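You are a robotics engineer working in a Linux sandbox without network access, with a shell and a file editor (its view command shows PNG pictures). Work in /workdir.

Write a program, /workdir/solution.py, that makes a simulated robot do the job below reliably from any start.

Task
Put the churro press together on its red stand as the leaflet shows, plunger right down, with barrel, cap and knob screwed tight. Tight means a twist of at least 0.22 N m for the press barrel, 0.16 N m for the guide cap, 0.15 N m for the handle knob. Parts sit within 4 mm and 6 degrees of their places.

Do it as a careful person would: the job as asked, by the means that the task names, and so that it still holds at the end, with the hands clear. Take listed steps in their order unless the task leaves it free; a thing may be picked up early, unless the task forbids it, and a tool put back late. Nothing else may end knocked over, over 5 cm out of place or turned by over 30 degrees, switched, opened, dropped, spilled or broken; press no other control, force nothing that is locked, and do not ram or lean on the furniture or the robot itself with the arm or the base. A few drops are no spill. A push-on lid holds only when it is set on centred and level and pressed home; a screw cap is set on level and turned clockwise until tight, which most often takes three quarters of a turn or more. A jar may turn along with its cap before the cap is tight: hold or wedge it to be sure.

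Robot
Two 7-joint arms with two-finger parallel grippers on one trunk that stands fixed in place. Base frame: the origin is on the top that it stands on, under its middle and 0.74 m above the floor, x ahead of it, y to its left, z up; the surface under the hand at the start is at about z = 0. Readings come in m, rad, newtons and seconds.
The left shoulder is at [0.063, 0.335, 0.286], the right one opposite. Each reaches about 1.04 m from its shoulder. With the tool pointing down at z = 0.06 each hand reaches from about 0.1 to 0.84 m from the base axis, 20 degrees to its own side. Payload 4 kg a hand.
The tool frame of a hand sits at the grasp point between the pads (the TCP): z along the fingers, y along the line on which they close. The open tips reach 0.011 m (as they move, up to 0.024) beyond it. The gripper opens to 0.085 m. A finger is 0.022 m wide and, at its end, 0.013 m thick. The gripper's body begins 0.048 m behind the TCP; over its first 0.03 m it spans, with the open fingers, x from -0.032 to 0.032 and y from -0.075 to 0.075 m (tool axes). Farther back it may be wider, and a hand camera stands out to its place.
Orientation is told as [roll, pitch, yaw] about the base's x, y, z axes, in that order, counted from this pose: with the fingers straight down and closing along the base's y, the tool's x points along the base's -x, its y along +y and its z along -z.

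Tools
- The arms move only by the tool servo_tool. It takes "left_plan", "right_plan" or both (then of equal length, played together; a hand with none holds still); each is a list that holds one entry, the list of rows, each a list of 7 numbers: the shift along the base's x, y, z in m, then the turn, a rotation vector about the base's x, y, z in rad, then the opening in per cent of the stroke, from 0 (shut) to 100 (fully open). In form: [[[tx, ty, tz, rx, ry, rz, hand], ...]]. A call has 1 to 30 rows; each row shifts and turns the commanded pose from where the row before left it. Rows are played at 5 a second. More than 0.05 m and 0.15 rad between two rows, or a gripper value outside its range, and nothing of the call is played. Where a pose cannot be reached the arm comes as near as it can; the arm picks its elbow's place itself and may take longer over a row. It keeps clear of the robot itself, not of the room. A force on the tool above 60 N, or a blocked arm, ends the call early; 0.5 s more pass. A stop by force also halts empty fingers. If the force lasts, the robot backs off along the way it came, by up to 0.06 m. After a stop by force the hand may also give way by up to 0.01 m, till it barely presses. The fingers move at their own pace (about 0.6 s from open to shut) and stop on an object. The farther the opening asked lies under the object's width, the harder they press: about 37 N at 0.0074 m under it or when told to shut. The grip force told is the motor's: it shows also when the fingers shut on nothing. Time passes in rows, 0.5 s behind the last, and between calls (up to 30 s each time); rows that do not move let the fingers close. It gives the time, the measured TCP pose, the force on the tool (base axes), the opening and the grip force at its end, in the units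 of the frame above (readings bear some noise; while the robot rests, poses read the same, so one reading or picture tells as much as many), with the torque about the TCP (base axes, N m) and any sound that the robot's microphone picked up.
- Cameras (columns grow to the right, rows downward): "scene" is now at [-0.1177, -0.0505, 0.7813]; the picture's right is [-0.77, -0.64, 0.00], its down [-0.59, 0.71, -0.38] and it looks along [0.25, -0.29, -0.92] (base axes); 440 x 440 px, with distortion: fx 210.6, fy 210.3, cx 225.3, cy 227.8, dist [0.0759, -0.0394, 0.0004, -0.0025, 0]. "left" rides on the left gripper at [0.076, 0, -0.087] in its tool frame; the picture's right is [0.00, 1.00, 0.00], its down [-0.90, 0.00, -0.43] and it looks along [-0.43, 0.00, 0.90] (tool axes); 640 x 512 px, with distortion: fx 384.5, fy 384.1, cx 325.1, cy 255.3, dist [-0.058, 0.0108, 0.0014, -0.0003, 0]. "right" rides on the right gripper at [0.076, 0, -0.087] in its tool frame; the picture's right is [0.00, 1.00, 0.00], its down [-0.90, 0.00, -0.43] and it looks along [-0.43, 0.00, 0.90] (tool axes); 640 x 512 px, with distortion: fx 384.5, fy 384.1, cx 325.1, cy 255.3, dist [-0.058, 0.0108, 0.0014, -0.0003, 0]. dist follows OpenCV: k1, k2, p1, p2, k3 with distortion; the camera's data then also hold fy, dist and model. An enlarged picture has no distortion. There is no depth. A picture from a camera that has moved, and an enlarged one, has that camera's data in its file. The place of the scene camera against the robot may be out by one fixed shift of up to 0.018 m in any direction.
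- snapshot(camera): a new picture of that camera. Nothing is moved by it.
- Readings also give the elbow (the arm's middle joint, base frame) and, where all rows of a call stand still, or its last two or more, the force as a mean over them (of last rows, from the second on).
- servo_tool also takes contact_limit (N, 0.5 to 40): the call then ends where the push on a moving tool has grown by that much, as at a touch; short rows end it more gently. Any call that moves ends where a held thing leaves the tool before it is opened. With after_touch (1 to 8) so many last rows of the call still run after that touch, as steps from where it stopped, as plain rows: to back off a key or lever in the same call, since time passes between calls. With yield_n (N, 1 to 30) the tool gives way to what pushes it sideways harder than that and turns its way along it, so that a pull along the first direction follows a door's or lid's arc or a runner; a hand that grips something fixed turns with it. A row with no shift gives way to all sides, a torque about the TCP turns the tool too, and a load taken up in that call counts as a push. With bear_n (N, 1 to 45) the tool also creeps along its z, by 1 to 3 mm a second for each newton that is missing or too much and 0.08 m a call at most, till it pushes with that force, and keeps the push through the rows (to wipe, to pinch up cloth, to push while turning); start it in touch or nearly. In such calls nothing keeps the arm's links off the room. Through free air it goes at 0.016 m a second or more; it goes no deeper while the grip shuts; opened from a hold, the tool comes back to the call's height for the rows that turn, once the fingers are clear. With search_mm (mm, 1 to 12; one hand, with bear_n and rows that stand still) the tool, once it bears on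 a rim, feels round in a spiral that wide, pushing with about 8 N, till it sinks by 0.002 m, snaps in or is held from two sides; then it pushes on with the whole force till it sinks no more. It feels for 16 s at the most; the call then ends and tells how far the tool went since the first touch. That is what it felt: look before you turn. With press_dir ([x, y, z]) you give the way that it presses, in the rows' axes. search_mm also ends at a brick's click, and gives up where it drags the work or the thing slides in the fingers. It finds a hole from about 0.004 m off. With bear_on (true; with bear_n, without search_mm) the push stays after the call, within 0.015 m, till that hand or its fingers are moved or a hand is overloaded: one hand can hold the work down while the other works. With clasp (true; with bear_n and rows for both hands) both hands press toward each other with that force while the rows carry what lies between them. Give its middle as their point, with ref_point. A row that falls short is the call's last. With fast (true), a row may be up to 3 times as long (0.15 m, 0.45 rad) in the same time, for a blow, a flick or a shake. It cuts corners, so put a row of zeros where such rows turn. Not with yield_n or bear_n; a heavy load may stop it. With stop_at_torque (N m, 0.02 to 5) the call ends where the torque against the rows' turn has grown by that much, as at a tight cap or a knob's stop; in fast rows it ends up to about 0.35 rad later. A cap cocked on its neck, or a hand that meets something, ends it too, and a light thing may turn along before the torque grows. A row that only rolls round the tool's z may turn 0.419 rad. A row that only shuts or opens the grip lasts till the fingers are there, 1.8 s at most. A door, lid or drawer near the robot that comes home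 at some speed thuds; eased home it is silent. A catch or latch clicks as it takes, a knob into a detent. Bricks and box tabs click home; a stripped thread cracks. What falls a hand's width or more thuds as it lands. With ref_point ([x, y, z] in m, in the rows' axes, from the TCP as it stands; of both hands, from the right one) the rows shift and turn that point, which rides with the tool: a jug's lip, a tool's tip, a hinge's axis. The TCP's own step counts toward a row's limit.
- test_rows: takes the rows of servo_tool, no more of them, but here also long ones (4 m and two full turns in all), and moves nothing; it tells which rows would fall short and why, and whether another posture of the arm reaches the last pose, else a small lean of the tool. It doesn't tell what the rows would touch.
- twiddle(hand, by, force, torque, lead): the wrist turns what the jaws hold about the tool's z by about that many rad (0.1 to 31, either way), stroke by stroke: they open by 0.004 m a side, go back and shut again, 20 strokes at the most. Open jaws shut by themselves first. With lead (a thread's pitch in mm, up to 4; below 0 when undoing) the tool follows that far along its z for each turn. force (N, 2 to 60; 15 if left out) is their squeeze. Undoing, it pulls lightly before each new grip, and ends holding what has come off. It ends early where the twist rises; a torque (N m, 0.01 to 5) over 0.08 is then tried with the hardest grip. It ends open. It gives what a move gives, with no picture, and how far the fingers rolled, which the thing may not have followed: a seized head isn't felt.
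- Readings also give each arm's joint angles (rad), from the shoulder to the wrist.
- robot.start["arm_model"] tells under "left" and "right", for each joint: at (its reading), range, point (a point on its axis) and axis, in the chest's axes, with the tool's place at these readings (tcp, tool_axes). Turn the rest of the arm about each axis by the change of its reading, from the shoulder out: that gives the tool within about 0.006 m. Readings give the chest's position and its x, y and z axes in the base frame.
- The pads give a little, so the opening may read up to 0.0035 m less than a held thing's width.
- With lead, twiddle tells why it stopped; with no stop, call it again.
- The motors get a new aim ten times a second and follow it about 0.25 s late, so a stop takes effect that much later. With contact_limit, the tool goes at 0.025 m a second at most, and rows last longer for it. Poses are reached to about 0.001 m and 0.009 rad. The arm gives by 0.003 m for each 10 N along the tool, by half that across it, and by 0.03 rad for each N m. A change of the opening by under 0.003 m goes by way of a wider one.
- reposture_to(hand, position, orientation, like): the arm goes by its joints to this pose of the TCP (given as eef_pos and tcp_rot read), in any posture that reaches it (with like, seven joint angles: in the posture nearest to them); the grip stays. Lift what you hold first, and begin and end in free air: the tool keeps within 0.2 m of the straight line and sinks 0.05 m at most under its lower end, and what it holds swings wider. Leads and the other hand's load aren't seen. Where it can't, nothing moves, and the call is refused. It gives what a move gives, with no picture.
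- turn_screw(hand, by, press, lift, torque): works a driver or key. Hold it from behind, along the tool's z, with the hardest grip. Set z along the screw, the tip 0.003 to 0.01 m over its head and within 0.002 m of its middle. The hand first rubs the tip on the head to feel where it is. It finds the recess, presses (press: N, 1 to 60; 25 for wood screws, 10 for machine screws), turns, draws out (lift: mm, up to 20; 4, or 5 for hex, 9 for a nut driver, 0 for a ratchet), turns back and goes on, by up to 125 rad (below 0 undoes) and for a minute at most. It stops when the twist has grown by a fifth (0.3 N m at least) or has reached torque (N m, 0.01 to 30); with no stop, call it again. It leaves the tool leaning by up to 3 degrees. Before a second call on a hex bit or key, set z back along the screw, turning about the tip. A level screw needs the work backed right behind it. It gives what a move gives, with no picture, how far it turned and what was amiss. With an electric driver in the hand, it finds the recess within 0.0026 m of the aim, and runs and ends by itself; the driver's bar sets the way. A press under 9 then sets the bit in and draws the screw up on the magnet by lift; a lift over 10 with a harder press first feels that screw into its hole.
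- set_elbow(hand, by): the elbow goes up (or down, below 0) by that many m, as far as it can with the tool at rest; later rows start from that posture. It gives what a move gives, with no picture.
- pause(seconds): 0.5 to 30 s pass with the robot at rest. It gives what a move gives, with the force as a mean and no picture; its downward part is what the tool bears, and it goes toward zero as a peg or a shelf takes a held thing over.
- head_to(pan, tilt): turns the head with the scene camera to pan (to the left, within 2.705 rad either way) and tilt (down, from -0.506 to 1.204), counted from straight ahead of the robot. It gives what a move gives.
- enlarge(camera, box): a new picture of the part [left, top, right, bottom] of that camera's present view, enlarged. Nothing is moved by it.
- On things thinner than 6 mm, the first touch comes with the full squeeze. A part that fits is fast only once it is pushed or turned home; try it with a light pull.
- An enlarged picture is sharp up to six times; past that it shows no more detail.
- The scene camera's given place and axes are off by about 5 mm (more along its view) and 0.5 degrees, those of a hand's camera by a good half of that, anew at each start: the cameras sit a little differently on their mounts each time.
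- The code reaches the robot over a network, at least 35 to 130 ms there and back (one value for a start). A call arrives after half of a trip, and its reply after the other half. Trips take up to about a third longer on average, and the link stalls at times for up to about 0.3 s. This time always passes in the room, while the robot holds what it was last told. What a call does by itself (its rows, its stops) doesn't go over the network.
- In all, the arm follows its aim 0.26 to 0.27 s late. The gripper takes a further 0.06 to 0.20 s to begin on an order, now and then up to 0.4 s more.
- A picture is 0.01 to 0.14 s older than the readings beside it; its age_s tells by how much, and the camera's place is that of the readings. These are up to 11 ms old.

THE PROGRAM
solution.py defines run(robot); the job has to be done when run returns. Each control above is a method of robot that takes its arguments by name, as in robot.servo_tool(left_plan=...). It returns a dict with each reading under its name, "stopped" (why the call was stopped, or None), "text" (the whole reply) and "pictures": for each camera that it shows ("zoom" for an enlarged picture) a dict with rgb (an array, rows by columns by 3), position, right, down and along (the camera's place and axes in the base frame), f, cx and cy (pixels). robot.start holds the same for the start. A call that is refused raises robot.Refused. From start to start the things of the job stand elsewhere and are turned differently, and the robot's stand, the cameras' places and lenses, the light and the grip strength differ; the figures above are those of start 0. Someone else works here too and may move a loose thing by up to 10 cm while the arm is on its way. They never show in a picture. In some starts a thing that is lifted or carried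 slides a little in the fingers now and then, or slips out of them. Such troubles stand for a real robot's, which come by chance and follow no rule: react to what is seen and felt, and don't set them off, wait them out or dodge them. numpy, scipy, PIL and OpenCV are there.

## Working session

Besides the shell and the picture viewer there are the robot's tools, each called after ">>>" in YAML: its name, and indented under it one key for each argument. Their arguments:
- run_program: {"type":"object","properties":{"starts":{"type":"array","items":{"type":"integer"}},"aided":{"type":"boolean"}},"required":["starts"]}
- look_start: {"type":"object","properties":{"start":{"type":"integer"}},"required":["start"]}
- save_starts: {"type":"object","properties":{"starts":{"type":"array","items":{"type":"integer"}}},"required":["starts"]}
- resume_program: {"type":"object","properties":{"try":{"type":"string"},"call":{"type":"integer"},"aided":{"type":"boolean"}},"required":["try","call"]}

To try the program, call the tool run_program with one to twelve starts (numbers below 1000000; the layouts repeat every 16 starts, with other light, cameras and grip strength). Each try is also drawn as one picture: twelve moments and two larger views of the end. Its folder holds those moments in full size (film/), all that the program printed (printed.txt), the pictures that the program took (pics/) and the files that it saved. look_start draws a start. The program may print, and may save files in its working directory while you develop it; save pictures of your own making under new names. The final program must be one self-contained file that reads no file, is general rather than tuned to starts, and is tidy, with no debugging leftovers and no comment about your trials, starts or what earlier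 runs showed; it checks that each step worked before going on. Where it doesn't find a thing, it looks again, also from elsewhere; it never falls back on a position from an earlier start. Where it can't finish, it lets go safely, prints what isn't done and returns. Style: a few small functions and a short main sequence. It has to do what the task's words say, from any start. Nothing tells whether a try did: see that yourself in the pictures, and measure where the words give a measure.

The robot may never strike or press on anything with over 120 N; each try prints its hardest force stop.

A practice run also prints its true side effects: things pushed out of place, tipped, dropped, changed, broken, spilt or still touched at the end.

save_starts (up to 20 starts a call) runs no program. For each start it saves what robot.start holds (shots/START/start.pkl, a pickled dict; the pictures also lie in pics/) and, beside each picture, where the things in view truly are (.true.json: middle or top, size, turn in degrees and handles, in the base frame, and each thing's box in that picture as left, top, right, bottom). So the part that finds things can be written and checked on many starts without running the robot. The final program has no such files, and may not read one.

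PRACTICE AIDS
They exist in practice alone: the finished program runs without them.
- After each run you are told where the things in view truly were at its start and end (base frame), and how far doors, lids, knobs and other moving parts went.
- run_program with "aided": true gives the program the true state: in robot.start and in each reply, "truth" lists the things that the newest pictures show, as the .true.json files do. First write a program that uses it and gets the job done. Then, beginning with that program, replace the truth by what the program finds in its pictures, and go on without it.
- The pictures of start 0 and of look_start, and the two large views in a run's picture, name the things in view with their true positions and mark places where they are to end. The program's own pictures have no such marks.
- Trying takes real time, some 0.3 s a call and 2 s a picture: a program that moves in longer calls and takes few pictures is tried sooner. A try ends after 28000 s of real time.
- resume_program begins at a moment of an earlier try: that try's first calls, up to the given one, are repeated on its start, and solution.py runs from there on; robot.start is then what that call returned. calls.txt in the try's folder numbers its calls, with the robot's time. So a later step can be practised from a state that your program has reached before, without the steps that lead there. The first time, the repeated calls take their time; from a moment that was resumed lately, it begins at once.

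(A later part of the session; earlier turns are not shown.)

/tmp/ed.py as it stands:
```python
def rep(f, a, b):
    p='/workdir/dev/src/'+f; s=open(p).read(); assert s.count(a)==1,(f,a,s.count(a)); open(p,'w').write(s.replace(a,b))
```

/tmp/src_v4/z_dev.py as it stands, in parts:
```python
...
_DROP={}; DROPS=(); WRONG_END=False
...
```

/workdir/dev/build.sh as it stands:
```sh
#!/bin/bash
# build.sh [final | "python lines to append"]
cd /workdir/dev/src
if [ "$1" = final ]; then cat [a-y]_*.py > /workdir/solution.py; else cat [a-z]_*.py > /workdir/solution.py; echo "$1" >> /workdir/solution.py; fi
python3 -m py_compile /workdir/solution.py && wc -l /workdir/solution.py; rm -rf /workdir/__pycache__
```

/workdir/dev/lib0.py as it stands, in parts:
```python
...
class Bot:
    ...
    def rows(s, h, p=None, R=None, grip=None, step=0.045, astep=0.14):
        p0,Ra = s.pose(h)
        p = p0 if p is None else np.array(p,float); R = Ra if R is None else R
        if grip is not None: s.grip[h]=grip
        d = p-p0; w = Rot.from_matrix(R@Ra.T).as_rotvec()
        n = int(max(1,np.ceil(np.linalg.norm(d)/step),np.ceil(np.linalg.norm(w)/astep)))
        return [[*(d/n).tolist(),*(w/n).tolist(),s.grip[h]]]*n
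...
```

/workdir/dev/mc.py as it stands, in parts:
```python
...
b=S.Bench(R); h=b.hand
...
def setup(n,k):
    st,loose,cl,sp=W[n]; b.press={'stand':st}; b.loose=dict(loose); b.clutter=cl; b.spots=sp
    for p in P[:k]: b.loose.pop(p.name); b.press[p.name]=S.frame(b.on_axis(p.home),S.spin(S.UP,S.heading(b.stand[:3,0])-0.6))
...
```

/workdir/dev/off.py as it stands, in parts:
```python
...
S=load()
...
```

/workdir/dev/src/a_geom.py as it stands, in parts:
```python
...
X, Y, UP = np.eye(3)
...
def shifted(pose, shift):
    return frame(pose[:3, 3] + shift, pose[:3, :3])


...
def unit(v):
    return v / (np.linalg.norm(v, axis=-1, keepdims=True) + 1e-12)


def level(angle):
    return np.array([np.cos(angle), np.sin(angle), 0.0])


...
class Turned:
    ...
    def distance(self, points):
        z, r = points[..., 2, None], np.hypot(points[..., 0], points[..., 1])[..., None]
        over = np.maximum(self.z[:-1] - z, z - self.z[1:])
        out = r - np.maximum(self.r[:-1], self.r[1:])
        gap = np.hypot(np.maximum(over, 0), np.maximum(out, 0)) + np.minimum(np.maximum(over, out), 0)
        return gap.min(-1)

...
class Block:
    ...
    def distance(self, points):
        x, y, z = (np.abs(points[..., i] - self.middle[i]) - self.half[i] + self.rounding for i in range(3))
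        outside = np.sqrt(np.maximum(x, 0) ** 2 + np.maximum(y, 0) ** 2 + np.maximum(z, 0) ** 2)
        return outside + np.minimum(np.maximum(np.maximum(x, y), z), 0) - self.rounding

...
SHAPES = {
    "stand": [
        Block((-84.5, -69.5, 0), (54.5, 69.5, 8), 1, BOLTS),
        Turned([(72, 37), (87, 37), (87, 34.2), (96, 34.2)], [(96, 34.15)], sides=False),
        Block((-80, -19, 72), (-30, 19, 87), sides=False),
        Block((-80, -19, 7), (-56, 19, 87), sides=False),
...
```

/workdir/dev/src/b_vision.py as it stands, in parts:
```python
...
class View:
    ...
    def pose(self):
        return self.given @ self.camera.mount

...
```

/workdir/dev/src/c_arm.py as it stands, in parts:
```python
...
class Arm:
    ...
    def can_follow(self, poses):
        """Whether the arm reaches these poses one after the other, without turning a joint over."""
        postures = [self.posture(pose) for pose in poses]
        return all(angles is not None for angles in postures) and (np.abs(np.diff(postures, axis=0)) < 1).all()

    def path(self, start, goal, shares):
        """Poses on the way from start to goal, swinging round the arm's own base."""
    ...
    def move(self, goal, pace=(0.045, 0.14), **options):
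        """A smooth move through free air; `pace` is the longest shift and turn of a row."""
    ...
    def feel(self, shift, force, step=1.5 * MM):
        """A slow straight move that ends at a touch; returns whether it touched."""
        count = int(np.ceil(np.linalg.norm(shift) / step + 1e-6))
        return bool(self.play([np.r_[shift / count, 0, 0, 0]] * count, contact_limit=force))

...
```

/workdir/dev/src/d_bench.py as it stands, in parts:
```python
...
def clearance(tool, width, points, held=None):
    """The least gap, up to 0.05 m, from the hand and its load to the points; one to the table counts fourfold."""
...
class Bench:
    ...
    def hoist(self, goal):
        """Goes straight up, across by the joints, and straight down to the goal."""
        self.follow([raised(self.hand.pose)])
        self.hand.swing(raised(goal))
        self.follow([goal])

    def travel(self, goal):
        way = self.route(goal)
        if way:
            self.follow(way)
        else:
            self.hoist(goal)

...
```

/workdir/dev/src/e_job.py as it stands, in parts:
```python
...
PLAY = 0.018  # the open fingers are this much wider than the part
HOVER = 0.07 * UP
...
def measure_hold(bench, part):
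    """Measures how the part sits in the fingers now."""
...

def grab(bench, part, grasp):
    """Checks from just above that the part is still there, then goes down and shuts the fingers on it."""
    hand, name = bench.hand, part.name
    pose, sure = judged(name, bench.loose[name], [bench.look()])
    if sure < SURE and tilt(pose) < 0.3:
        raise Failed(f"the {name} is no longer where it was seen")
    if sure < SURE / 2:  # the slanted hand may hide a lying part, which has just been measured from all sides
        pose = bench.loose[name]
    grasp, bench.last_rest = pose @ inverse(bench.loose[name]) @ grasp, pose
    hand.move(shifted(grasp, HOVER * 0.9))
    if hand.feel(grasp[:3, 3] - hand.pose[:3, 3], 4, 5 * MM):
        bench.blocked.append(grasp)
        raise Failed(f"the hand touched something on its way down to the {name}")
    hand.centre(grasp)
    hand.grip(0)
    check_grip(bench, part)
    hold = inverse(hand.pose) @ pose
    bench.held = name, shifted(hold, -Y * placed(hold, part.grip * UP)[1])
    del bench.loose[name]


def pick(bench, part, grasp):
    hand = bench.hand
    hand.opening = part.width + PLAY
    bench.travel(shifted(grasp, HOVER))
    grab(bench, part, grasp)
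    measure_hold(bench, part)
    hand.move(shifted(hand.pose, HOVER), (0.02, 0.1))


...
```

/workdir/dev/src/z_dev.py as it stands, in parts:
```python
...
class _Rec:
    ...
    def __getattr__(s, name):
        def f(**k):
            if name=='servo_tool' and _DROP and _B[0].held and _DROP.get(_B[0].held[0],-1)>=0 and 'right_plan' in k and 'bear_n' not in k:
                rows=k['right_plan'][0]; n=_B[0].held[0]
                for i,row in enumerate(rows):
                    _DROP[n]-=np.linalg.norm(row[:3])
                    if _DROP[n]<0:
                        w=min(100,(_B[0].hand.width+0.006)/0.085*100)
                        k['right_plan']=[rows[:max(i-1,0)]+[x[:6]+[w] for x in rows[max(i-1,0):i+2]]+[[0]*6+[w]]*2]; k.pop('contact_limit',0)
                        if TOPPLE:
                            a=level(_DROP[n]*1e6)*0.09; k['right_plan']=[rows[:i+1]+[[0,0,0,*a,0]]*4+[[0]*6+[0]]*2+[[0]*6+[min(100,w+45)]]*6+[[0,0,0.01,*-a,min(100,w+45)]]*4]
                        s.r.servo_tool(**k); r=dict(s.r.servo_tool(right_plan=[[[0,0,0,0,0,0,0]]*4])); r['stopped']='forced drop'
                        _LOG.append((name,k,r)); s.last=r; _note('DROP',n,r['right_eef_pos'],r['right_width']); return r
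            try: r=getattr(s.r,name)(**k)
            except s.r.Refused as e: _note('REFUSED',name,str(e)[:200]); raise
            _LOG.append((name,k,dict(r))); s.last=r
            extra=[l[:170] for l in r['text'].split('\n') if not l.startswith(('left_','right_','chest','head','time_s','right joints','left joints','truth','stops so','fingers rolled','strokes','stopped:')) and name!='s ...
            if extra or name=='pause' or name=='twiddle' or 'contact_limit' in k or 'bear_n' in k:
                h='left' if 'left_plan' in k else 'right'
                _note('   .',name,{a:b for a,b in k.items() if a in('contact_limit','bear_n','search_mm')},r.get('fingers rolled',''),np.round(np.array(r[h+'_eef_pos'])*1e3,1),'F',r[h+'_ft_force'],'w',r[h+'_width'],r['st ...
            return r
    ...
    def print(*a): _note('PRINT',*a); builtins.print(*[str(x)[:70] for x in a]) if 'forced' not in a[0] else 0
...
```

```bash
cd /workdir; for d in runs/032_*; do echo $d; grep -E "DROP|PRINT|0 search |== turn|grabbed plunger|placed plunger True|end cpu" $d/notes.txt | grep -v "handle is not seen" | sed -E 's/ax \[[^]]*\]//; s/None//' | cut -c1-150 | head -16; done
```

```text
runs/032_start160
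  66    0.0 search nozzle [ 187.  -551.8    0. ]  yaw 0 tilt 0 mid [ 187. -552.   24.] 
 178  352.6 grabbed plunger 0.0121
 182  363.1 DROP plunger [0.1725, -0.0938, 0.2068] 0.0002
 182  363.1 PRINT plunger: a move was stopped: forced drop
 225    0.0 search plunger [168.3 -49.3   0. ]  yaw 0 tilt 0 mid [168. -49.  83.] 
 232  473.1 grabbed plunger 0.0118
 256    0.0 placed plunger True [0.47] [ 207.7 -300.   106. ]  yaw -57 
 267    0.0 end cpu 93
runs/032_start161
 156  305.8 grabbed plunger 0.0118
 160  310.9 DROP plunger [0.0129, -0.477, 0.1878] 0.0118
 160  310.9 PRINT plunger: a move was stopped: forced drop
 202    0.0 search plunger [  10.5 -475.6    0. ]  yaw -0 tilt 0 mid [  11. -476.   83.] 
 211  420.2 grabbed plunger 0.0118
 233    0.0 placed plunger True [0.42] [ 158.8 -550.4  106. ]  yaw -18 
 244    0.0 end cpu 67
runs/032_start162
 164  311.7 grabbed plunger 0.0119
 168  320.3 DROP plunger [0.1702, -0.1176, 0.2249] 0.0
 168  320.3 PRINT plunger: a move was stopped: forced drop
 211    0.0 search plunger [ 206.1 -153.8    0. ]  yaw 0 tilt 0 mid [ 206. -154.   83.] 
 221  433.3 grabbed plunger 0.012
 245    0.0 placed plunger True [0.36] [ 207.6 -300.7  106. ]  yaw -39 
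 256    0.0 end cpu 75
runs/032_start163
 154  303.5 grabbed plunger 0.0118
 158  311.8 DROP plunger [0.0231, -0.4664, 0.2291] 0.0
 158  311.8 PRINT plunger: a move was stopped: forced drop
 196    0.0 search plunger [ -34.4 -456.6    0. ]  yaw -0 tilt 0 mid [ -34. -457.   83.] 
 206  409.6 grabbed plunger 0.012
 234    0.0 placed plunger True [0.4] [ 157.1 -550.2  106. ]  yaw 16 
 245    0.0 end cpu 74
runs/032_start164
 150  294.2 grabbed plunger 0.0122
 154  302.8 DROP plunger [0.0256, -0.4429, 0.2279] 0.0
 154  302.8 PRINT plunger: a move was stopped: forced drop
 190    0.0 search plunger [  43.7 -406.     0. ]  yaw -0 tilt 0 mid [  44. -406.   83.] 
 200  396.7 grabbed plunger 0.0121
 221    0.0 placed plunger True [0.5] [ 158.4 -550.3  106. ]  yaw 21 
 232    0.0 end cpu 69
runs/032_start165
 149  307.1 grabbed plunger 0.0119
 153  315.7 DROP plunger [-0.0107, -0.5667, 0.2108] 0.0
 153  315.7 PRINT plunger: a move was stopped: forced drop
 192    0.0 search plunger [ -65.  -575.9    0. ]  yaw -0 tilt 0 mid [ -65. -576.   83.] 
 202  417.5 grabbed plunger 0.0118
 226    0.0 placed plunger True [0.41] [ 158.1 -550.   106. ]  yaw -54 
 237    0.0 end cpu 65
runs/032_start166
 148  285.8 grabbed plunger 0.0114
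 152  293.7 DROP plunger [0.0767, -0.1496, 0.2105] 0.0
 152  293.7 PRINT plunger: a move was stopped: forced drop
 192    0.0 search plunger [  33.7 -124.9    0. ]  yaw -0 tilt 0 mid [  34. -125.   83.] 
 202  397.5 grabbed plunger 0.0122
 225    0.0 placed plunger True [0.42] [ 207.9 -300.8  106. ]  yaw -56 
 236    0.0 end cpu 69
runs/032_start167
 156  303.7 grabbed plunger 0.0116
 160  312.2 DROP plunger [0.065, -0.2201, 0.2289] 0.0
 160  312.2 PRINT plunger: a move was stopped: forced drop
 202    0.0 search plunger [  56.1 -256.2    0. ]  yaw 0 tilt 0 mid [  56. -256.   83.] 
 209  420.8 grabbed plunger 0.012
 233    0.0 placed plunger True [0.58] [ 208.2 -249.5  106. ]  yaw -65 
 244    0.0 end cpu 71
runs/032_start169
 158  305.5 grabbed plunger 0.0121
 162  313.8 DROP plunger [0.1706, -0.3254, 0.2282] 0.0
 162  313.8 PRINT plunger: a move was stopped: forced drop
 204    0.0 search plunger [ 132.6 -319.6    0. ]  yaw -0 tilt 0 mid [ 133. -320.   83.] 
 214  422.7 grabbed plunger 0.0115
 218  425.8 PRINT plunger: a move was stopped: stopped in row 5 (right hand): the force on the tool passed its limit at 60 N (the readings are from af
 264    0.0 search plunger [ 137.9 -319.4    0. ]  yaw -0 tilt 0 mid [ 138. -319.   83.] 
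 273  544.5 grabbed plunger 0.0119
 296    0.0 placed plunger True [0.4] [ 158. -550.  106.]  yaw -74 
 307    0.0 end cpu 108
runs/032_start171
 168  314.9 grabbed plunger 0.0116
 172  323.0 DROP plunger [-0.0082, -0.4182, 0.2105] 0.0
 172  323.0 PRINT plunger: a move was stopped: forced drop
 209    0.0 search plunger [  19.6 -443.7    0. ]  yaw 0 tilt 0 mid [  20. -444.   83.] 
 217  417.6 grabbed plunger 0.0122
 241    0.0 placed plunger True [0.42] [ 157.8 -550.7  106. ]  yaw 14 
 252    0.0 end cpu 73
runs/032_start172
 142  287.1 grabbed plunger 0.0119
 146  295.3 DROP plunger [0.0097, -0.5113, 0.2271] 0.0002
 146  295.3 PRINT plunger: a move was stopped: forced drop
 183    0.0 search plunger [  15.2 -465.3    0. ]  yaw -0 tilt 0 mid [  15. -465.   83.] 
 189  387.3 grabbed plunger 0.0122
 211    0.0 placed plunger True [0.5] [ 157.8 -550.6  106. ]  yaw -3 
 222    0.0 end cpu 62
runs/032_start173
  46   96.5 PRINT nozzle: the fingers are 0 mm apart, so the nozzle is not held properly
 102  169.8 PRINT barrel: a move was stopped: stopped in row 6 (right hand): the held thing left the tool; the commanded pose is now the measured one
 142    0.0 search barrel [  43.4 -664.4    0. ]  yaw 0 tilt 0 mid [  43. -664.   57.] 
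 233  431.0 grabbed plunger 0.0119
 237  440.0 DROP plunger [0.046, -0.4304, 0.2404] 0.0002
 237  440.0 PRINT plunger: a move was stopped: forced drop
 270    0.0 search plunger [   4.  -373.8   24.5]  yaw -140 tilt 97 mid [ -49. -311.   14.] 
 270    0.0 PRINT plunger: there is no room to grip the plunger
 294    0.0 search plunger [   3.6 -373.9   24.5]  yaw -140 tilt 97 mid [ -50. -311.   14.] 
 294    0.0 PRINT plunger: there is no room to grip the plunger
 318    0.0 search plunger [   3.7 -373.7   24.5]  yaw -140 tilt 97 mid [ -50. -311.   14.] 
 318    0.0 PRINT plunger: there is no room to grip the plunger
 342    0.0 search plunger [   4.  -373.6   24.5]  yaw -140 tilt 97 mid [ -49. -311.   14.] 
 342    0.0 PRINT plunger: there is no room to grip the plunger
 366    0.0 search plunger [   3.8 -373.8   24.5]  yaw -140 tilt 97 mid [ -49. -311.   14.] 
 366    0.0 PRINT plunger: there is no room to grip the plunger
```

```bash
cd /tmp; cat > /tmp/e4.py <<'EOF'
from ed import rep
rep('e_job.py','''def pick(bench, part, grasp):
    hand = bench.hand
    hand.opening = part.width + PLAY
    bench.travel(shifted(grasp, HOVER))
    grab(bench, part, grasp)
    measure_hold(bench, part)
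    hand.move(shifted(hand.pose, HOVER), (0.02, 0.1))
''','''def lift(bench):
    """Lifts the held part, first drawing it aside by touch where the press or an arm's base is in its way."""
    hand, (name, hold) = bench.hand, bench.held

    def room(aside, points):
        tools = [shifted(hand.pose, aside + rise * UP) for rise in np.arange(0.01, 0.11, 0.01)]
        gaps = [distance(SHAPES[name], tool @ hold, points).min() for tool in tools]
        return min(*gaps, clearance(tools[0], hand.width, points) + 0.003)

    if room(0, bench.points(*bench.loose)) < 0.002:
        asides = [0.025 * level(angle) for angle in np.radians(range(0, 360, 30))]
        reached = [aside for aside in asides if hand.can_follow([shifted(hand.pose, aside + HOVER)])]
        points = np.vstack([bench.points(), bench.clutter])
        hand.feel(max(reached, key=lambda aside: room(aside, points), default=0) + 0.004 * UP, 6)
    hand.move(shifted(hand.pose, HOVER), (0.02, 0.1))


def pick(bench, part, grasp):
    bench.hand.opening = part.width + PLAY
    bench.travel(shifted(grasp, HOVER))
    grab(bench, part, grasp)
    measure_hold(bench, part)
    lift(bench)
''')
rep('e_job.py','''    grab(bench, part, grasp)
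    bench.hoist(''','''    grab(bench, part, grasp)
    lift(bench)
    bench.hoist(''')
rep('z_dev.py','''a=level(_DROP[n]*1e6)*0.09; k['right_plan']=[rows[:i+1]+[[0,0,0,*a,0]]*4+[[0]*6+[0]]*2+[[0]*6+[min(100,w+45)]]*6+[[0,0,0.01,*-a,min(100,w+45)]]*4]''',
'''a=np.cross(UP,_B[0].hand.pose[:3,0]); a=unit(a)*0.12*np.sign(np.sin(_DROP[n]*1e6)); k['right_plan']=[rows[:i+1]+[[0,0,0,*a,0]]*6+[[0]*6+[0]]*2+[[0]*6+[min(100,w+45)]]*6+[[0,0,0.01,*-a,min(100,w+45)]]*6]''')
EOF
python3 /tmp/e4.py; cd /workdir; cat > /tmp/t7.py <<'EOF'
import sys; sys.path.insert(0,'/workdir/dev')
from mc import *
# in the normal layouts the sidestep must not trigger
for n in W:
    out=[]
    for k,p in enumerate(P):
        setup(n,k); pose=b.loose[p.name]; pts=b.points(*b.loose)
        out.append(round(1e3*min(S.distance(S.SHAPES[p.name],S.shifted(pose,r*S.UP),pts).min() for r in np.arange(0.01,0.11,0.01))))
    print(n,out)
EOF
python3 /tmp/t7.py; dev/build.sh "DROPS=('plunger',); TOPPLE=True; UPTO=2"
```

```text
0 [159, 53, 115, 47, 7, 201]
1 [76, 73, 39, 135, 32, 60]
2 [160, 96, 89, 77, 36, 93]
5 [137, 98, 66, 133, 25, 34]
6 [90, 28, 69, 35, 76, 58]
12 [83, 31, 43, 103, 94, 54]
3 [126, 36, 31, 13, 72, 33]
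4 [65, 94, 40, 76, 60, 25]
7 [4, 45, 29, 51, 29, 33]
8 [19, 84, 96, 104, 45, 87]
9 [2, 88, 32, 46, 12, 25]
10 [59, 29, 38, 60, 176, 114]
11 [163, 47, 31, 72, 84, 32]
13 [165, 30, 22, 41, 108, 57]
14 [23, 93, 115, 37, 64, 74]
15 [146, 61, 93, 70, 138, 70]
1584 /workdir/solution.py
```

```bash
cd /tmp; cat > /tmp/e5.py <<'EOF'
from ed import rep
rep('e_job.py','np.arange(0.01, 0.11, 0.01)]','np.arange(0.02, 0.11, 0.01)]')
rep('e_job.py','default=0) + 0.004 * UP, 6)','default=0) + 0.008 * UP, 6)')
EOF
python3 /tmp/e5.py; cd /workdir; dev/build.sh "DROPS=('plunger',); TOPPLE=True; UPTO=2"
```

```text
1584 /workdir/solution.py
```

>>> run_program:
  starts: [176,177,178,179,181,182,184,185,186,188]

```text
start 176: the program ran to its end; ended at 532 s after 247 calls; force stops 0; side effects: none; picture: runs/033_start176/film.png
truly, at the start (base frame, m): star nozzle middle [0.187, -0.552, 0.025], turned -80.0 degrees; plunger middle [0.173, -0.093, 0.083], turned -79.0 degrees; cross handle middle [0.322, -0.342, 0.01], turned 139.0 degrees; press barrel middle [0.122, -0.45, 0.058], turned 87.0 degrees; guide cap middle [0.303, -0.164, 0.015], turned 110.0 degrees; handle knob middle [0.209, -0.016, 0.015], turned -11.0 degrees; hopper middle [0.293, -0.74, 0.048], turned 90.0 degrees; lime mould middle [0.288, 0.067, 0.053], turned 90.0 degrees; mamey mould middle [0.288, 0.119, 0.053], turned 90.0 degrees; pineapple mould middle [0.288, 0.171, 0.053], turned 90.0 degrees; nozzle rest middle [0.298, -0.44, 0.017], turned 90.0 degrees; pineapple mould middle [0.208, 0.067, 0.053], turned 90.0 degrees; hibiscus mould middle [0.288, 0.223, 0.053], turned 90.0 degrees; hibiscus mould middle [0.208, 0.119, 0.053], turned 90.0 degrees; mould holder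 middle [0.248, 0.145, 0.016], turned 90.0 degrees
truly, at the end (base frame, m): plunger middle [0.208, -0.3, 0.189], turned -135.0 degrees; cross handle middle [0.322, -0.342, 0.01], turned 139.0 degrees; press barrel middle [0.208, -0.3, 0.147], turned -35.0 degrees; guide cap middle [0.303, -0.164, 0.015], turned 110.0 degrees; handle knob middle [0.209, -0.016, 0.015], turned -11.0 degrees; nozzle rest middle [0.298, -0.44, 0.017], turned 90.0 degrees; hibiscus mould middle [0.288, 0.223, 0.053], turned 90.0 degrees; pineapple mould middle [0.288, 0.171, 0.053], turned 90.0 degrees; lime mould middle [0.208, 0.223, 0.053], turned 90.0 degrees; mamey mould middle [0.288, 0.119, 0.053], turned 90.0 degrees; mamey mould middle [0.208, 0.171, 0.053], turned 90.0 degrees; leaflet middle [-0.153, -0.354, 0.133], turned 95.0 degrees
not done: the handle is not seen right down and across the stand

start 177: the program ran to its end; ended at 570 s after 257 calls; force stops 0; side effects: none; picture: runs/033_start177/film.png
truly, at the start (base frame, m): star nozzle middle [0.046, -0.711, 0.025], turned -167.0 degrees; plunger middle [0.01, -0.474, 0.083], turned -127.0 degrees; cross handle middle [0.202, -0.346, 0.01], turned 149.0 degrees; press barrel middle [0.15, -0.719, 0.058], turned -167.0 degrees; guide cap middle [0.316, -0.351, 0.015], turned 2.0 degrees; handle knob middle [0.285, -0.539, 0.015], turned 19.0 degrees; hibiscus mould middle [0.238, -0.027, 0.053], turned 90.0 degrees; pineapple mould middle [0.238, -0.079, 0.053], turned 90.0 degrees; mamey mould middle [0.238, -0.131, 0.053], turned 90.0 degrees; lime mould middle [0.238, -0.183, 0.053], turned 90.0 degrees
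truly, at the end (base frame, m): plunger middle [0.158, -0.55, 0.189], turned 114.0 degrees; cross handle middle [0.202, -0.346, 0.01], turned 149.0 degrees; press barrel middle [0.158, -0.55, 0.147], turned 8.0 degrees; guide cap middle [0.316, -0.351, 0.015], turned 2.0 degrees; handle knob middle [0.285, -0.539, 0.015], turned 19.0 degrees; nozzle rest middle [0.248, -0.69, 0.017], turned 90.0 degrees; leaflet middle [-0.175, -0.557, 0.133], turned 79.0 degrees
not done: the handle is not seen right down and across the stand

start 178: the program ran to its end; ended at 609 s after 280 calls; force stops 0; side effects: none; picture: runs/033_start178/film.png
truly, at the start (base frame, m): star nozzle middle [0.248, -0.553, 0.025], turned -5.0 degrees; plunger middle [0.17, -0.119, 0.083], turned -136.0 degrees; cross handle middle [0.339, -0.274, 0.01], turned -59.0 degrees; press barrel middle [0.166, -0.493, 0.058], turned 116.0 degrees; guide cap middle [0.295, -0.128, 0.015], turned 80.0 degrees; handle knob middle [0.055, -0.149, 0.015], turned 161.0 degrees; hopper middle [0.293, -0.74, 0.048], turned 90.0 degrees; lime mould middle [0.288, 0.067, 0.053], turned 90.0 degrees; nozzle rest middle [0.298, -0.44, 0.017], turned 90.0 degrees; mamey mould middle [0.288, 0.119, 0.053], turned 90.0 degrees; pineapple mould middle [0.208, 0.067, 0.053], turned 90.0 degrees; pineapple mould middle [0.288, 0.171, 0.053], turned 90.0 degrees; hibiscus mould middle [0.208, 0.119, 0.053], turned 90.0 degrees
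truly, at the end (base frame, m): plunger middle [0.209, -0.3, 0.189], turned 101.0 degrees; cross handle middle [0.339, -0.274, 0.01], turned -59.0 degrees; press barrel middle [0.208, -0.3, 0.147], turned -10.0 degrees; guide cap middle [0.295, -0.128, 0.015], turned 80.0 degrees; handle knob middle [0.055, -0.149, 0.015], turned 161.0 degrees; nozzle rest middle [0.298, -0.44, 0.017], turned 90.0 degrees; hibiscus mould middle [0.288, 0.223, 0.053], turned 90.0 degrees; pineapple mould middle [0.288, 0.171, 0.053], turned 90.0 degrees; lime mould middle [0.208, 0.223, 0.053], turned 90.0 degrees; mamey mould middle [0.288, 0.119, 0.053], turned 90.0 degrees; leaflet middle [-0.131, -0.365, 0.133], turned 89.0 degrees; mamey mould middle [0.208, 0.171, 0.053], turned 90.0 degrees
not done: the handle is not seen right down and across the stand

start 179: the program ran to its end; ended at 476 s after 234 calls; force stops 0; side effects: none; picture: runs/033_start179/film.png
truly, at the start (base frame, m): star nozzle middle [0.221, -0.768, 0.025], turned -19.0 degrees; plunger middle [0.023, -0.462, 0.083], turned 166.0 degrees; cross handle middle [0.283, -0.436, 0.01], turned -61.0 degrees; press barrel middle [0.016, -0.642, 0.058], turned 72.0 degrees; guide cap middle [0.156, -0.329, 0.015], turned -11.0 degrees; pineapple mould middle [0.238, -0.079, 0.053], turned 90.0 degrees; mamey mould middle [0.238, -0.131, 0.053], turned 90.0 degrees; hibiscus mould middle [0.238, -0.027, 0.053], turned 90.0 degrees; lime mould middle [0.238, -0.183, 0.053], turned 90.0 degrees; mould holder middle [0.198, -0.105, 0.016], turned 90.0 degrees; mamey mould middle [0.158, -0.079, 0.053], turned 90.0 degrees; hibiscus mould middle [0.158, -0.131, 0.053], turned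 90.0 degrees; lime mould middle [0.158, -0.027, 0.053], turned 90.0 degrees
truly, at the end (base frame, m): plunger middle [0.158, -0.55, 0.189], turned 175.0 degrees; cross handle middle [0.283, -0.436, 0.01], turned -61.0 degrees; press barrel middle [0.158, -0.55, 0.147], turned -117.0 degrees; guide cap middle [0.156, -0.329, 0.015], turned -11.0 degrees; handle knob middle [0.187, -0.436, 0.015], turned -46.0 degrees; nozzle rest middle [0.248, -0.69, 0.017], turned 90.0 degrees; leaflet middle [-0.168, -0.565, 0.133], turned 95.0 degrees
not done: the handle is not seen right down and across the stand

start 181: the program ran to its end; ended at 941 s after 437 calls; force stops 0; side effects: none; picture: runs/033_start181/film.png
truly, at the start (base frame, m): star nozzle middle [0.223, -0.779, 0.025], turned 51.0 degrees; plunger middle [-0.015, -0.563, 0.083], turned -66.0 degrees; cross handle middle [0.266, -0.446, 0.01], turned -108.0 degrees; press barrel middle [-0.001, -0.719, 0.058], turned -93.0 degrees; guide cap middle [0.274, -0.298, 0.015], turned -58.0 degrees; handle knob middle [0.137, -0.434, 0.015], turned 54.0 degrees; leaflet middle [-0.206, -0.601, 0.133], turned 93.0 degrees; nozzle rest middle [0.248, -0.69, 0.017], turned 90.0 degrees; pineapple mould middle [0.238, -0.079, 0.053], turned 90.0 degrees; hibiscus mould middle [0.238, -0.027, 0.053], turned 90.0 degrees; mamey mould middle [0.238, -0.131, 0.053], turned 90.0 degrees; lime mould middle [0.238, -0.183, 0.053], turned 90.0 degrees; mamey mould middle [0.158, -0.079, 0.053], turned 90.0 degrees; lime mould middle [0.158, -0.027, 0.053], turned 90.0 degrees; hibiscus mould middle [0.158, -0.131, 0.053], turned 90.0 degrees
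truly, at the end (base frame, m): plunger middle [0.158, -0.55, 0.189], turned 13.0 degrees; cross handle middle [0.266, -0.446, 0.01], turned -108.0 degrees; press barrel middle [0.158, -0.55, 0.147], turned 1.0 degrees; guide cap middle [0.274, -0.298, 0.015], turned -58.0 degrees; handle knob middle [0.137, -0.434, 0.015], turned 54.0 degrees; nozzle rest middle [0.249, -0.691, 0.017], turned 90.0 degrees; leaflet middle [-0.206, -0.601, 0.133], turned 93.0 degrees
barrel: a move was stopped: stopped in row 6 (right hand): the held th
plunger: a move was stopped: stopped (right hand): the held thing left
not done: the handle is not seen right down and across the stand

start 182: the program ran to its end; ended at 507 s after 241 calls; force stops 0; side effects: none; picture: runs/033_start182/film.png
truly, at the start (base frame, m): star nozzle middle [0.281, -0.48, 0.026], turned -32.0 degrees; plunger middle [0.078, -0.151, 0.083], turned 73.0 degrees; cross handle middle [0.354, -0.405, 0.01], turned -85.0 degrees; press barrel middle [0.176, -0.425, 0.058], turned -162.0 degrees; guide cap middle [0.321, -0.199, 0.015], turned 157.0 degrees; handle knob middle [0.223, -0.16, 0.015], turned 178.0 degrees; lime mould middle [0.288, 0.067, 0.053], turned 90.0 degrees; nozzle rest middle [0.279, -0.427, 0.017], turned 107.0 degrees; mamey mould middle [0.288, 0.119, 0.053], turned 90.0 degrees; hopper middle [0.293, -0.74, 0.048], turned 90.0 degrees; pineapple mould middle [0.208, 0.067, 0.053], turned 90.0 degrees; pineapple mould middle [0.288, 0.171, 0.053], turned 90.0 degrees; hibiscus mould middle [0.208, 0.119, 0.053], turned 90.0 degrees
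truly, at the end (base frame, m): plunger middle [0.208, -0.301, 0.189], turned 1.0 degrees; cross handle middle [0.354, -0.405, 0.01], turned -85.0 degrees; press barrel middle [0.208, -0.3, 0.148], turned 57.0 degrees; guide cap middle [0.321, -0.199, 0.015], turned 157.0 degrees; handle knob middle [0.223, -0.16, 0.015], turned 178.0 degrees; nozzle rest middle [0.279, -0.427, 0.017], turned 107.0 degrees; hibiscus mould middle [0.288, 0.223, 0.053], turned 90.0 degrees; pineapple mould middle [0.288, 0.171, 0.053], turned 90.0 degrees; lime mould middle [0.208, 0.223, 0.053], turned 90.0 degrees; mamey mould middle [0.288, 0.119, 0.053], turned 90.0 degrees; mamey mould middle [0.208, 0.171, 0.053], turned 90.0 degrees
not done: the handle is not seen right down and across the stand

start 184: the program ran to its end; ended at 754 s after 350 calls; force stops 0; side effects: none; picture: runs/033_start184/film.png
truly, at the start (base frame, m): star nozzle middle [0.051, -0.233, 0.025], turned 135.0 degrees; plunger middle [0.116, -0.112, 0.083], turned -20.0 degrees; cross handle middle [0.344, -0.31, 0.01], turned 65.0 degrees; press barrel middle [0.188, -0.481, 0.058], turned 155.0 degrees; guide cap middle [0.298, -0.1, 0.015], turned -178.0 degrees; handle knob middle [0.217, -0.13, 0.015], turned -138.0 degrees; nozzle rest middle [0.298, -0.44, 0.017], turned 90.0 degrees; lime mould middle [0.288, 0.067, 0.053], turned 90.0 degrees; hopper middle [0.293, -0.74, 0.048], turned 90.0 degrees; mamey mould middle [0.288, 0.119, 0.053], turned 90.0 degrees; pineapple mould middle [0.208, 0.067, 0.053], turned 90.0 degrees; pineapple mould middle [0.288, 0.171, 0.053], turned 90.0 degrees
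truly, at the end (base frame, m): star nozzle middle [0.353, -0.541, 0.021], turned 0.0 degrees; plunger middle [0.116, -0.112, 0.083], turned -20.0 degrees; cross handle middle [0.344, -0.31, 0.01], turned 65.0 degrees; press barrel middle [0.188, -0.481, 0.058], turned 155.0 degrees; guide cap middle [0.298, -0.1, 0.015], turned -178.0 degrees; handle knob middle [0.217, -0.13, 0.015], turned -138.0 degrees; nozzle rest middle [0.298, -0.44, 0.017], turned 90.0 degrees; hopper middle [0.293, -0.74, 0.048], turned 90.0 degrees; hibiscus mould middle [0.288, 0.223, 0.053], turned 90.0 degrees; pineapple mould middle [0.288, 0.171, 0.053], turned 90.0 degrees; lime mould middle [0.208, 0.223, 0.053], turned 90.0 degrees; mamey mould middle [0.288, 0.119, 0.053], turned 90.0 degrees; mamey mould middle [0.208, 0.171, 0.053], turned 90.0 degrees
nozzle: a move was stopped: stopped in row 6 (right hand): the held th
nozzle: a move was stopped: stopped in row 6 (right hand): the held th
nozzle: the fingers are 58 mm apart, so the nozzle is not held properl
nozzle: the fingers are 58 mm apart, so the nozzle is not held properl
nozzle: the fingers are 58 mm apart, so the nozzle is not held properl
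nozzle: the fingers are 58 mm apart, so the nozzle is not held properl
nozzle: the fingers are 58 mm apart, so the nozzle is not held properl
not done: nozzle, barrel, plunger, cap, handle, knob (the nozzle could

start 185: the program ran to its end; ended at 473 s after 243 calls; force stops 0; side effects: none; picture: runs/033_start185/film.png
truly, at the start (base frame, m): star nozzle middle [0.098, -0.636, 0.025], turned 85.0 degrees; plunger middle [0.167, -0.326, 0.083], turned -69.0 degrees; cross handle middle [0.288, -0.609, 0.01], turned 13.0 degrees; press barrel middle [0.12, -0.734, 0.058], turned 157.0 degrees; guide cap middle [0.283, -0.448, 0.015], turned -38.0 degrees; handle knob middle [0.124, -0.396, 0.015], turned -101.0 degrees; nozzle rest middle [0.248, -0.69, 0.017], turned 90.0 degrees; leaflet middle [-0.143, -0.468, 0.133], turned 102.0 degrees; hibiscus mould middle [0.238, -0.027, 0.053], turned 90.0 degrees; pineapple mould middle [0.238, -0.079, 0.053], turned 90.0 degrees; mamey mould middle [0.238, -0.131, 0.053], turned 90.0 degrees; lime mould middle [0.238, -0.183, 0.053], turned 90.0 degrees
truly, at the end (base frame, m): star nozzle middle [0.158, -0.559, 0.106], turned 175.0 degrees; plunger middle [0.167, -0.326, 0.083], turned -69.0 degrees; cross handle middle [0.288, -0.609, 0.01], turned 13.0 degrees; press barrel middle [0.12, -0.734, 0.058], turned 157.0 degrees; guide cap middle [0.283, -0.448, 0.015], turned -38.0 degrees; handle knob middle [0.124, -0.396, 0.015], turned -101.0 degrees; nozzle rest middle [0.248, -0.69, 0.017], turned 90.0 degrees; leaflet middle [-0.143, -0.468, 0.133], turned 102.0 degrees
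nozzle: a move was stopped: stopped in row 10 (right hand): the held t
not done: nozzle, barrel, plunger, cap, handle, knob (the nozzle is no

start 186: the program ran to its end; ended at 480 s after 235 calls; force stops 0; side effects: none; picture: runs/033_start186/film.png
truly, at the start (base frame, m): star nozzle middle [0.338, -0.323, 0.025], turned -159.0 degrees; plunger middle [0.052, -0.217, 0.083], turned -37.0 degrees; cross handle middle [0.277, -0.035, 0.01], turned 9.0 degrees; guide cap middle [0.338, -0.18, 0.015], turned 46.0 degrees; handle knob middle [0.236, -0.103, 0.015], turned 86.0 degrees; lime mould middle [0.288, 0.067, 0.053], turned 90.0 degrees; nozzle rest middle [0.298, -0.44, 0.017], turned 90.0 degrees; mamey mould middle [0.288, 0.119, 0.053], turned 90.0 degrees; pineapple mould middle [0.208, 0.067, 0.053], turned 90.0 degrees; pineapple mould middle [0.288, 0.171, 0.053], turned 90.0 degrees; hibiscus mould middle [0.208, 0.119, 0.053], turned 90.0 degrees; hibiscus mould middle [0.288, 0.223, 0.053], turned 90.0 degrees; hopper middle [0.293, -0.74, 0.048], turned 90.0 degrees
truly, at the end (base frame, m): star nozzle middle [0.207, -0.3, 0.082], turned -151.0 degrees; plunger middle [0.208, -0.3, 0.189], turned -111.0 degrees; cross handle middle [0.277, -0.035, 0.01], turned 9.0 degrees; press barrel middle [0.208, -0.3, 0.147], turned 11.0 degrees; guide cap middle [0.338, -0.18, 0.015], turned 46.0 degrees; handle knob middle [0.236, -0.103, 0.015], turned 86.0 degrees; nozzle rest middle [0.298, -0.44, 0.017], turned 90.0 degrees; hibiscus mould middle [0.288, 0.223, 0.053], turned 90.0 degrees; pineapple mould middle [0.288, 0.171, 0.053], turned 90.0 degrees; lime mould middle [0.208, 0.223, 0.053], turned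 90.0 degrees; mamey mould middle [0.288, 0.119, 0.053], turned 90.0 degrees; leaflet middle [-0.132, -0.357, 0.133], turned 85.0 degrees; mamey mould middle [0.208, 0.171, 0.053], turned 90.0 degrees
not done: the handle is not seen right down and across the stand

start 188: the program ran to its end; ended at 465 s after 227 calls; force stops 0; side effects: none; picture: runs/033_start188/film.png
truly, at the start (base frame, m): star nozzle middle [0.149, -0.723, 0.025], turned 166.0 degrees; plunger middle [0.008, -0.508, 0.083], turned 168.0 degrees; cross handle middle [0.331, -0.574, 0.01], turned -103.0 degrees; press barrel middle [0.026, -0.653, 0.058], turned -148.0 degrees; guide cap middle [0.266, -0.357, 0.015], turned 43.0 degrees; hibiscus mould middle [0.238, -0.027, 0.053], turned 90.0 degrees; nozzle rest middle [0.248, -0.69, 0.017], turned 90.0 degrees; pineapple mould middle [0.238, -0.079, 0.053], turned 90.0 degrees; mamey mould middle [0.238, -0.131, 0.053], turned 90.0 degrees; lime mould middle [0.238, -0.183, 0.053], turned 90.0 degrees; lime mould middle [0.158, -0.027, 0.053], turned 90.0 degrees; mamey mould middle [0.158, -0.079, 0.053], turned 90.0 degrees
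truly, at the end (base frame, m): plunger middle [0.157, -0.55, 0.189], turned 163.0 degrees; cross handle middle [0.331, -0.574, 0.01], turned -103.0 degrees; press barrel middle [0.158, -0.55, 0.147], turned 47.0 degrees; guide cap middle [0.266, -0.357, 0.015], turned 43.0 degrees; handle knob middle [0.185, -0.414, 0.015], turned 152.0 degrees; nozzle rest middle [0.248, -0.69, 0.017], turned 90.0 degrees; leaflet middle [-0.2, -0.527, 0.133], turned 98.0 degrees
not done: the handle is not seen right down and across the stand
```

```bash
cd /workdir; for d in runs/033_*; do echo $d; grep -E "DROP|PRINT|0 search |== turn|placed plunger True|contact_limit.: 6" $d/notes.txt | grep -v -E "handle is not seen|forced drop" | sed -E 's/ax \[[^]]*\]//; s/None//' | cut -c1-150 | head -10; done
```

```text
runs/033_start176
 168  353.8 DROP plunger [0.1728, -0.0921, 0.1997] 0.0115
 215    0.0 search plunger [ 162.5 -115.4    0. ]  yaw 0 tilt 0 mid [ 163. -115.   83.] 
 249    0.0 placed plunger True [0.52] [ 208.1 -300.1  106. ]  yaw -54 
runs/033_start177
 148  302.1 DROP plunger [0.0125, -0.4763, 0.2301] 0.0001
 185    0.0 search plunger [ -14.3 -436.8   24.5]  yaw 26 tilt 97 mid [  21. -511.   14.] 
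 185    0.0 == turn plunger from tilt 97 slant 30 to [   7.6 -699.9   -1. ]  yaw -98 tilt 0 end slant 67 cpu 68
 231    0.0 search plunger [   6.8 -699.8    0. ]  yaw 0 tilt 0 mid [   7. -700.   83.] 
 259    0.0 placed plunger True [0.31] [ 157.5 -549.9  106. ]  yaw 32 
runs/033_start178
 160  314.6 DROP plunger [0.1691, -0.1188, 0.2469] 0.0001
 203    0.0 search plunger [ 151.3 -156.2   24.5]  yaw 152 tilt 97 mid [190. -84.  14.] 
 203    0.0 == turn plunger from tilt 97 slant 30 to [ 357.9 -540.    -1. ]  yaw -35 tilt 0 end slant 67 cpu 68
 251    0.0 search plunger [ 357.9 -538.9    0. ]  yaw -0 tilt 0 mid [ 358. -539.   83.] 
 282    0.0 placed plunger True [0.38] [ 208.  -300.2  106. ]  yaw 47 
runs/033_start179
 159  306.2 DROP plunger [0.0241, -0.4659, 0.1704] 0.012
 202    0.0 search plunger [  22.6 -462.8    0. ]  yaw 0 tilt 0 mid [  23. -463.   83.] 
 236    0.0 placed plunger True [0.37] [ 157.8 -551.2  106. ]  yaw 10 
runs/033_start181
  84  141.7 PRINT barrel: a move was stopped: stopped in row 6 (right hand): the held thing left the tool; the commanded pose is now the measured one
 127    0.0 search barrel [  15.1 -755.4   27. ]  yaw 24 tilt 90 mid [  38. -808.   27.] 
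 127    0.0 == turn barrel from tilt 90 slant 23 to [   7.8 -700.5    0. ]  yaw -86 tilt 0 end slant 70 cpu 50
 172    0.0 search barrel [   7.5 -700.     0. ]  yaw -0 tilt 0 mid [   8. -700.   57.] 
 262  521.4 DROP plunger [-0.0111, -0.5657, 0.2278] 0.0001
 305    0.0 search plunger [  19.1 -603.    24.5]  yaw 57 tilt 97 mid [  88. -648.   14.] 
 305    0.0 == turn plunger from tilt 97 slant 35 to [   7.8 -700.5   -1. ]  yaw -98 tilt 0 end slant 62 cpu 116
 320  649.7 PRINT plunger: a move was stopped: stopped (right hand): the held thing left the tool; the commanded pose is now the measured one
 363    0.0 search plunger [ 116.2 -680.4   24.5]  yaw 108 tilt 97 mid [ 194. -654.   14.] 
 363    0.0 == turn plunger from tilt 97 slant 37 to [   7.8 -700.5   -1. ]  yaw -110 tilt 0 end slant 62 cpu 158
runs/033_start182
 164  317.1 DROP plunger [0.0794, -0.1483, 0.1871] 0.0116
 212    0.0 search plunger [  79.1 -151.8    0. ]  yaw -0 tilt 0 mid [  79. -152.   83.] 
 243    0.0 placed plunger True [0.5] [ 208.9 -299.8  106. ]  yaw -72 
runs/033_start184
  48  102.6 PRINT nozzle: a move was stopped: stopped in row 6 (right hand): the held thing left the tool; the commanded pose is now the measured one
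  88    0.0 search nozzle [  49.6 -232.3    0. ]  yaw -0 tilt 0 mid [  50. -232.   24.] 
  98  197.0 PRINT nozzle: a move was stopped: stopped in row 6 (right hand): the held thing left the tool; the commanded pose is now the measured one
 135    0.0 search nozzle [  41.9 -232.     9.9]  yaw -106 tilt 63 mid [  21. -226.   21.] 
 135    0.0 == turn nozzle from tilt 63 slant 30 to [ 317.9 -514.9    9.9]  yaw 22 tilt 63 end slant 30 cpu 69
 146  290.1 PRINT nozzle: the fingers are 58 mm apart, so the nozzle is not held properly
 174    0.0 search nozzle [  40.2 -231.8    9.9]  yaw -108 tilt 63 mid [  19. -225.   21.] 
 174    0.0 == turn nozzle from tilt 63 slant 30 to [ 317.9 -514.9    9.9]  yaw 22 tilt 63 end slant 30 cpu 91
 186  374.1 PRINT nozzle: the fingers are 58 mm apart, so the nozzle is not held properly
 214    0.0 search nozzle [  37.9 -231.4    9.9]  yaw -108 tilt 63 mid [  17. -225.   21.] 
runs/033_start185
  52   98.2 PRINT nozzle: a move was stopped: stopped in row 10 (right hand): the held thing left the tool; the commanded pose is now the measured one
 243    0.0 PRINT not done: nozzle, barrel, plunger, cap, handle, knob (the nozzle is nowhere to be seen)
runs/033_start186
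 162  311.1 DROP plunger [0.052, -0.212, 0.2301] 0.0
 202    0.0 search plunger [  56. -256.    0.]  yaw -0 tilt 0 mid [  56. -256.   83.] 
 216  424.0    . servo_tool {'contact_limit': 6}  [  55.8 -225.9  142.9] F [-0.1, 0.6, -1.1] w 0.0118  []
 237    0.0 placed plunger True [0.45] [ 208.1 -299.9  106. ]  yaw -82 
runs/033_start188
 153  296.6 DROP plunger [0.01, -0.5099, 0.1881] 0.0119
 197    0.0 search plunger [   7.5 -506.7    0. ]  yaw -0 tilt 0 mid [   8. -507.   83.] 
 229    0.0 placed plunger True [0.48] [ 157.5 -549.   106. ]  yaw -5 
```

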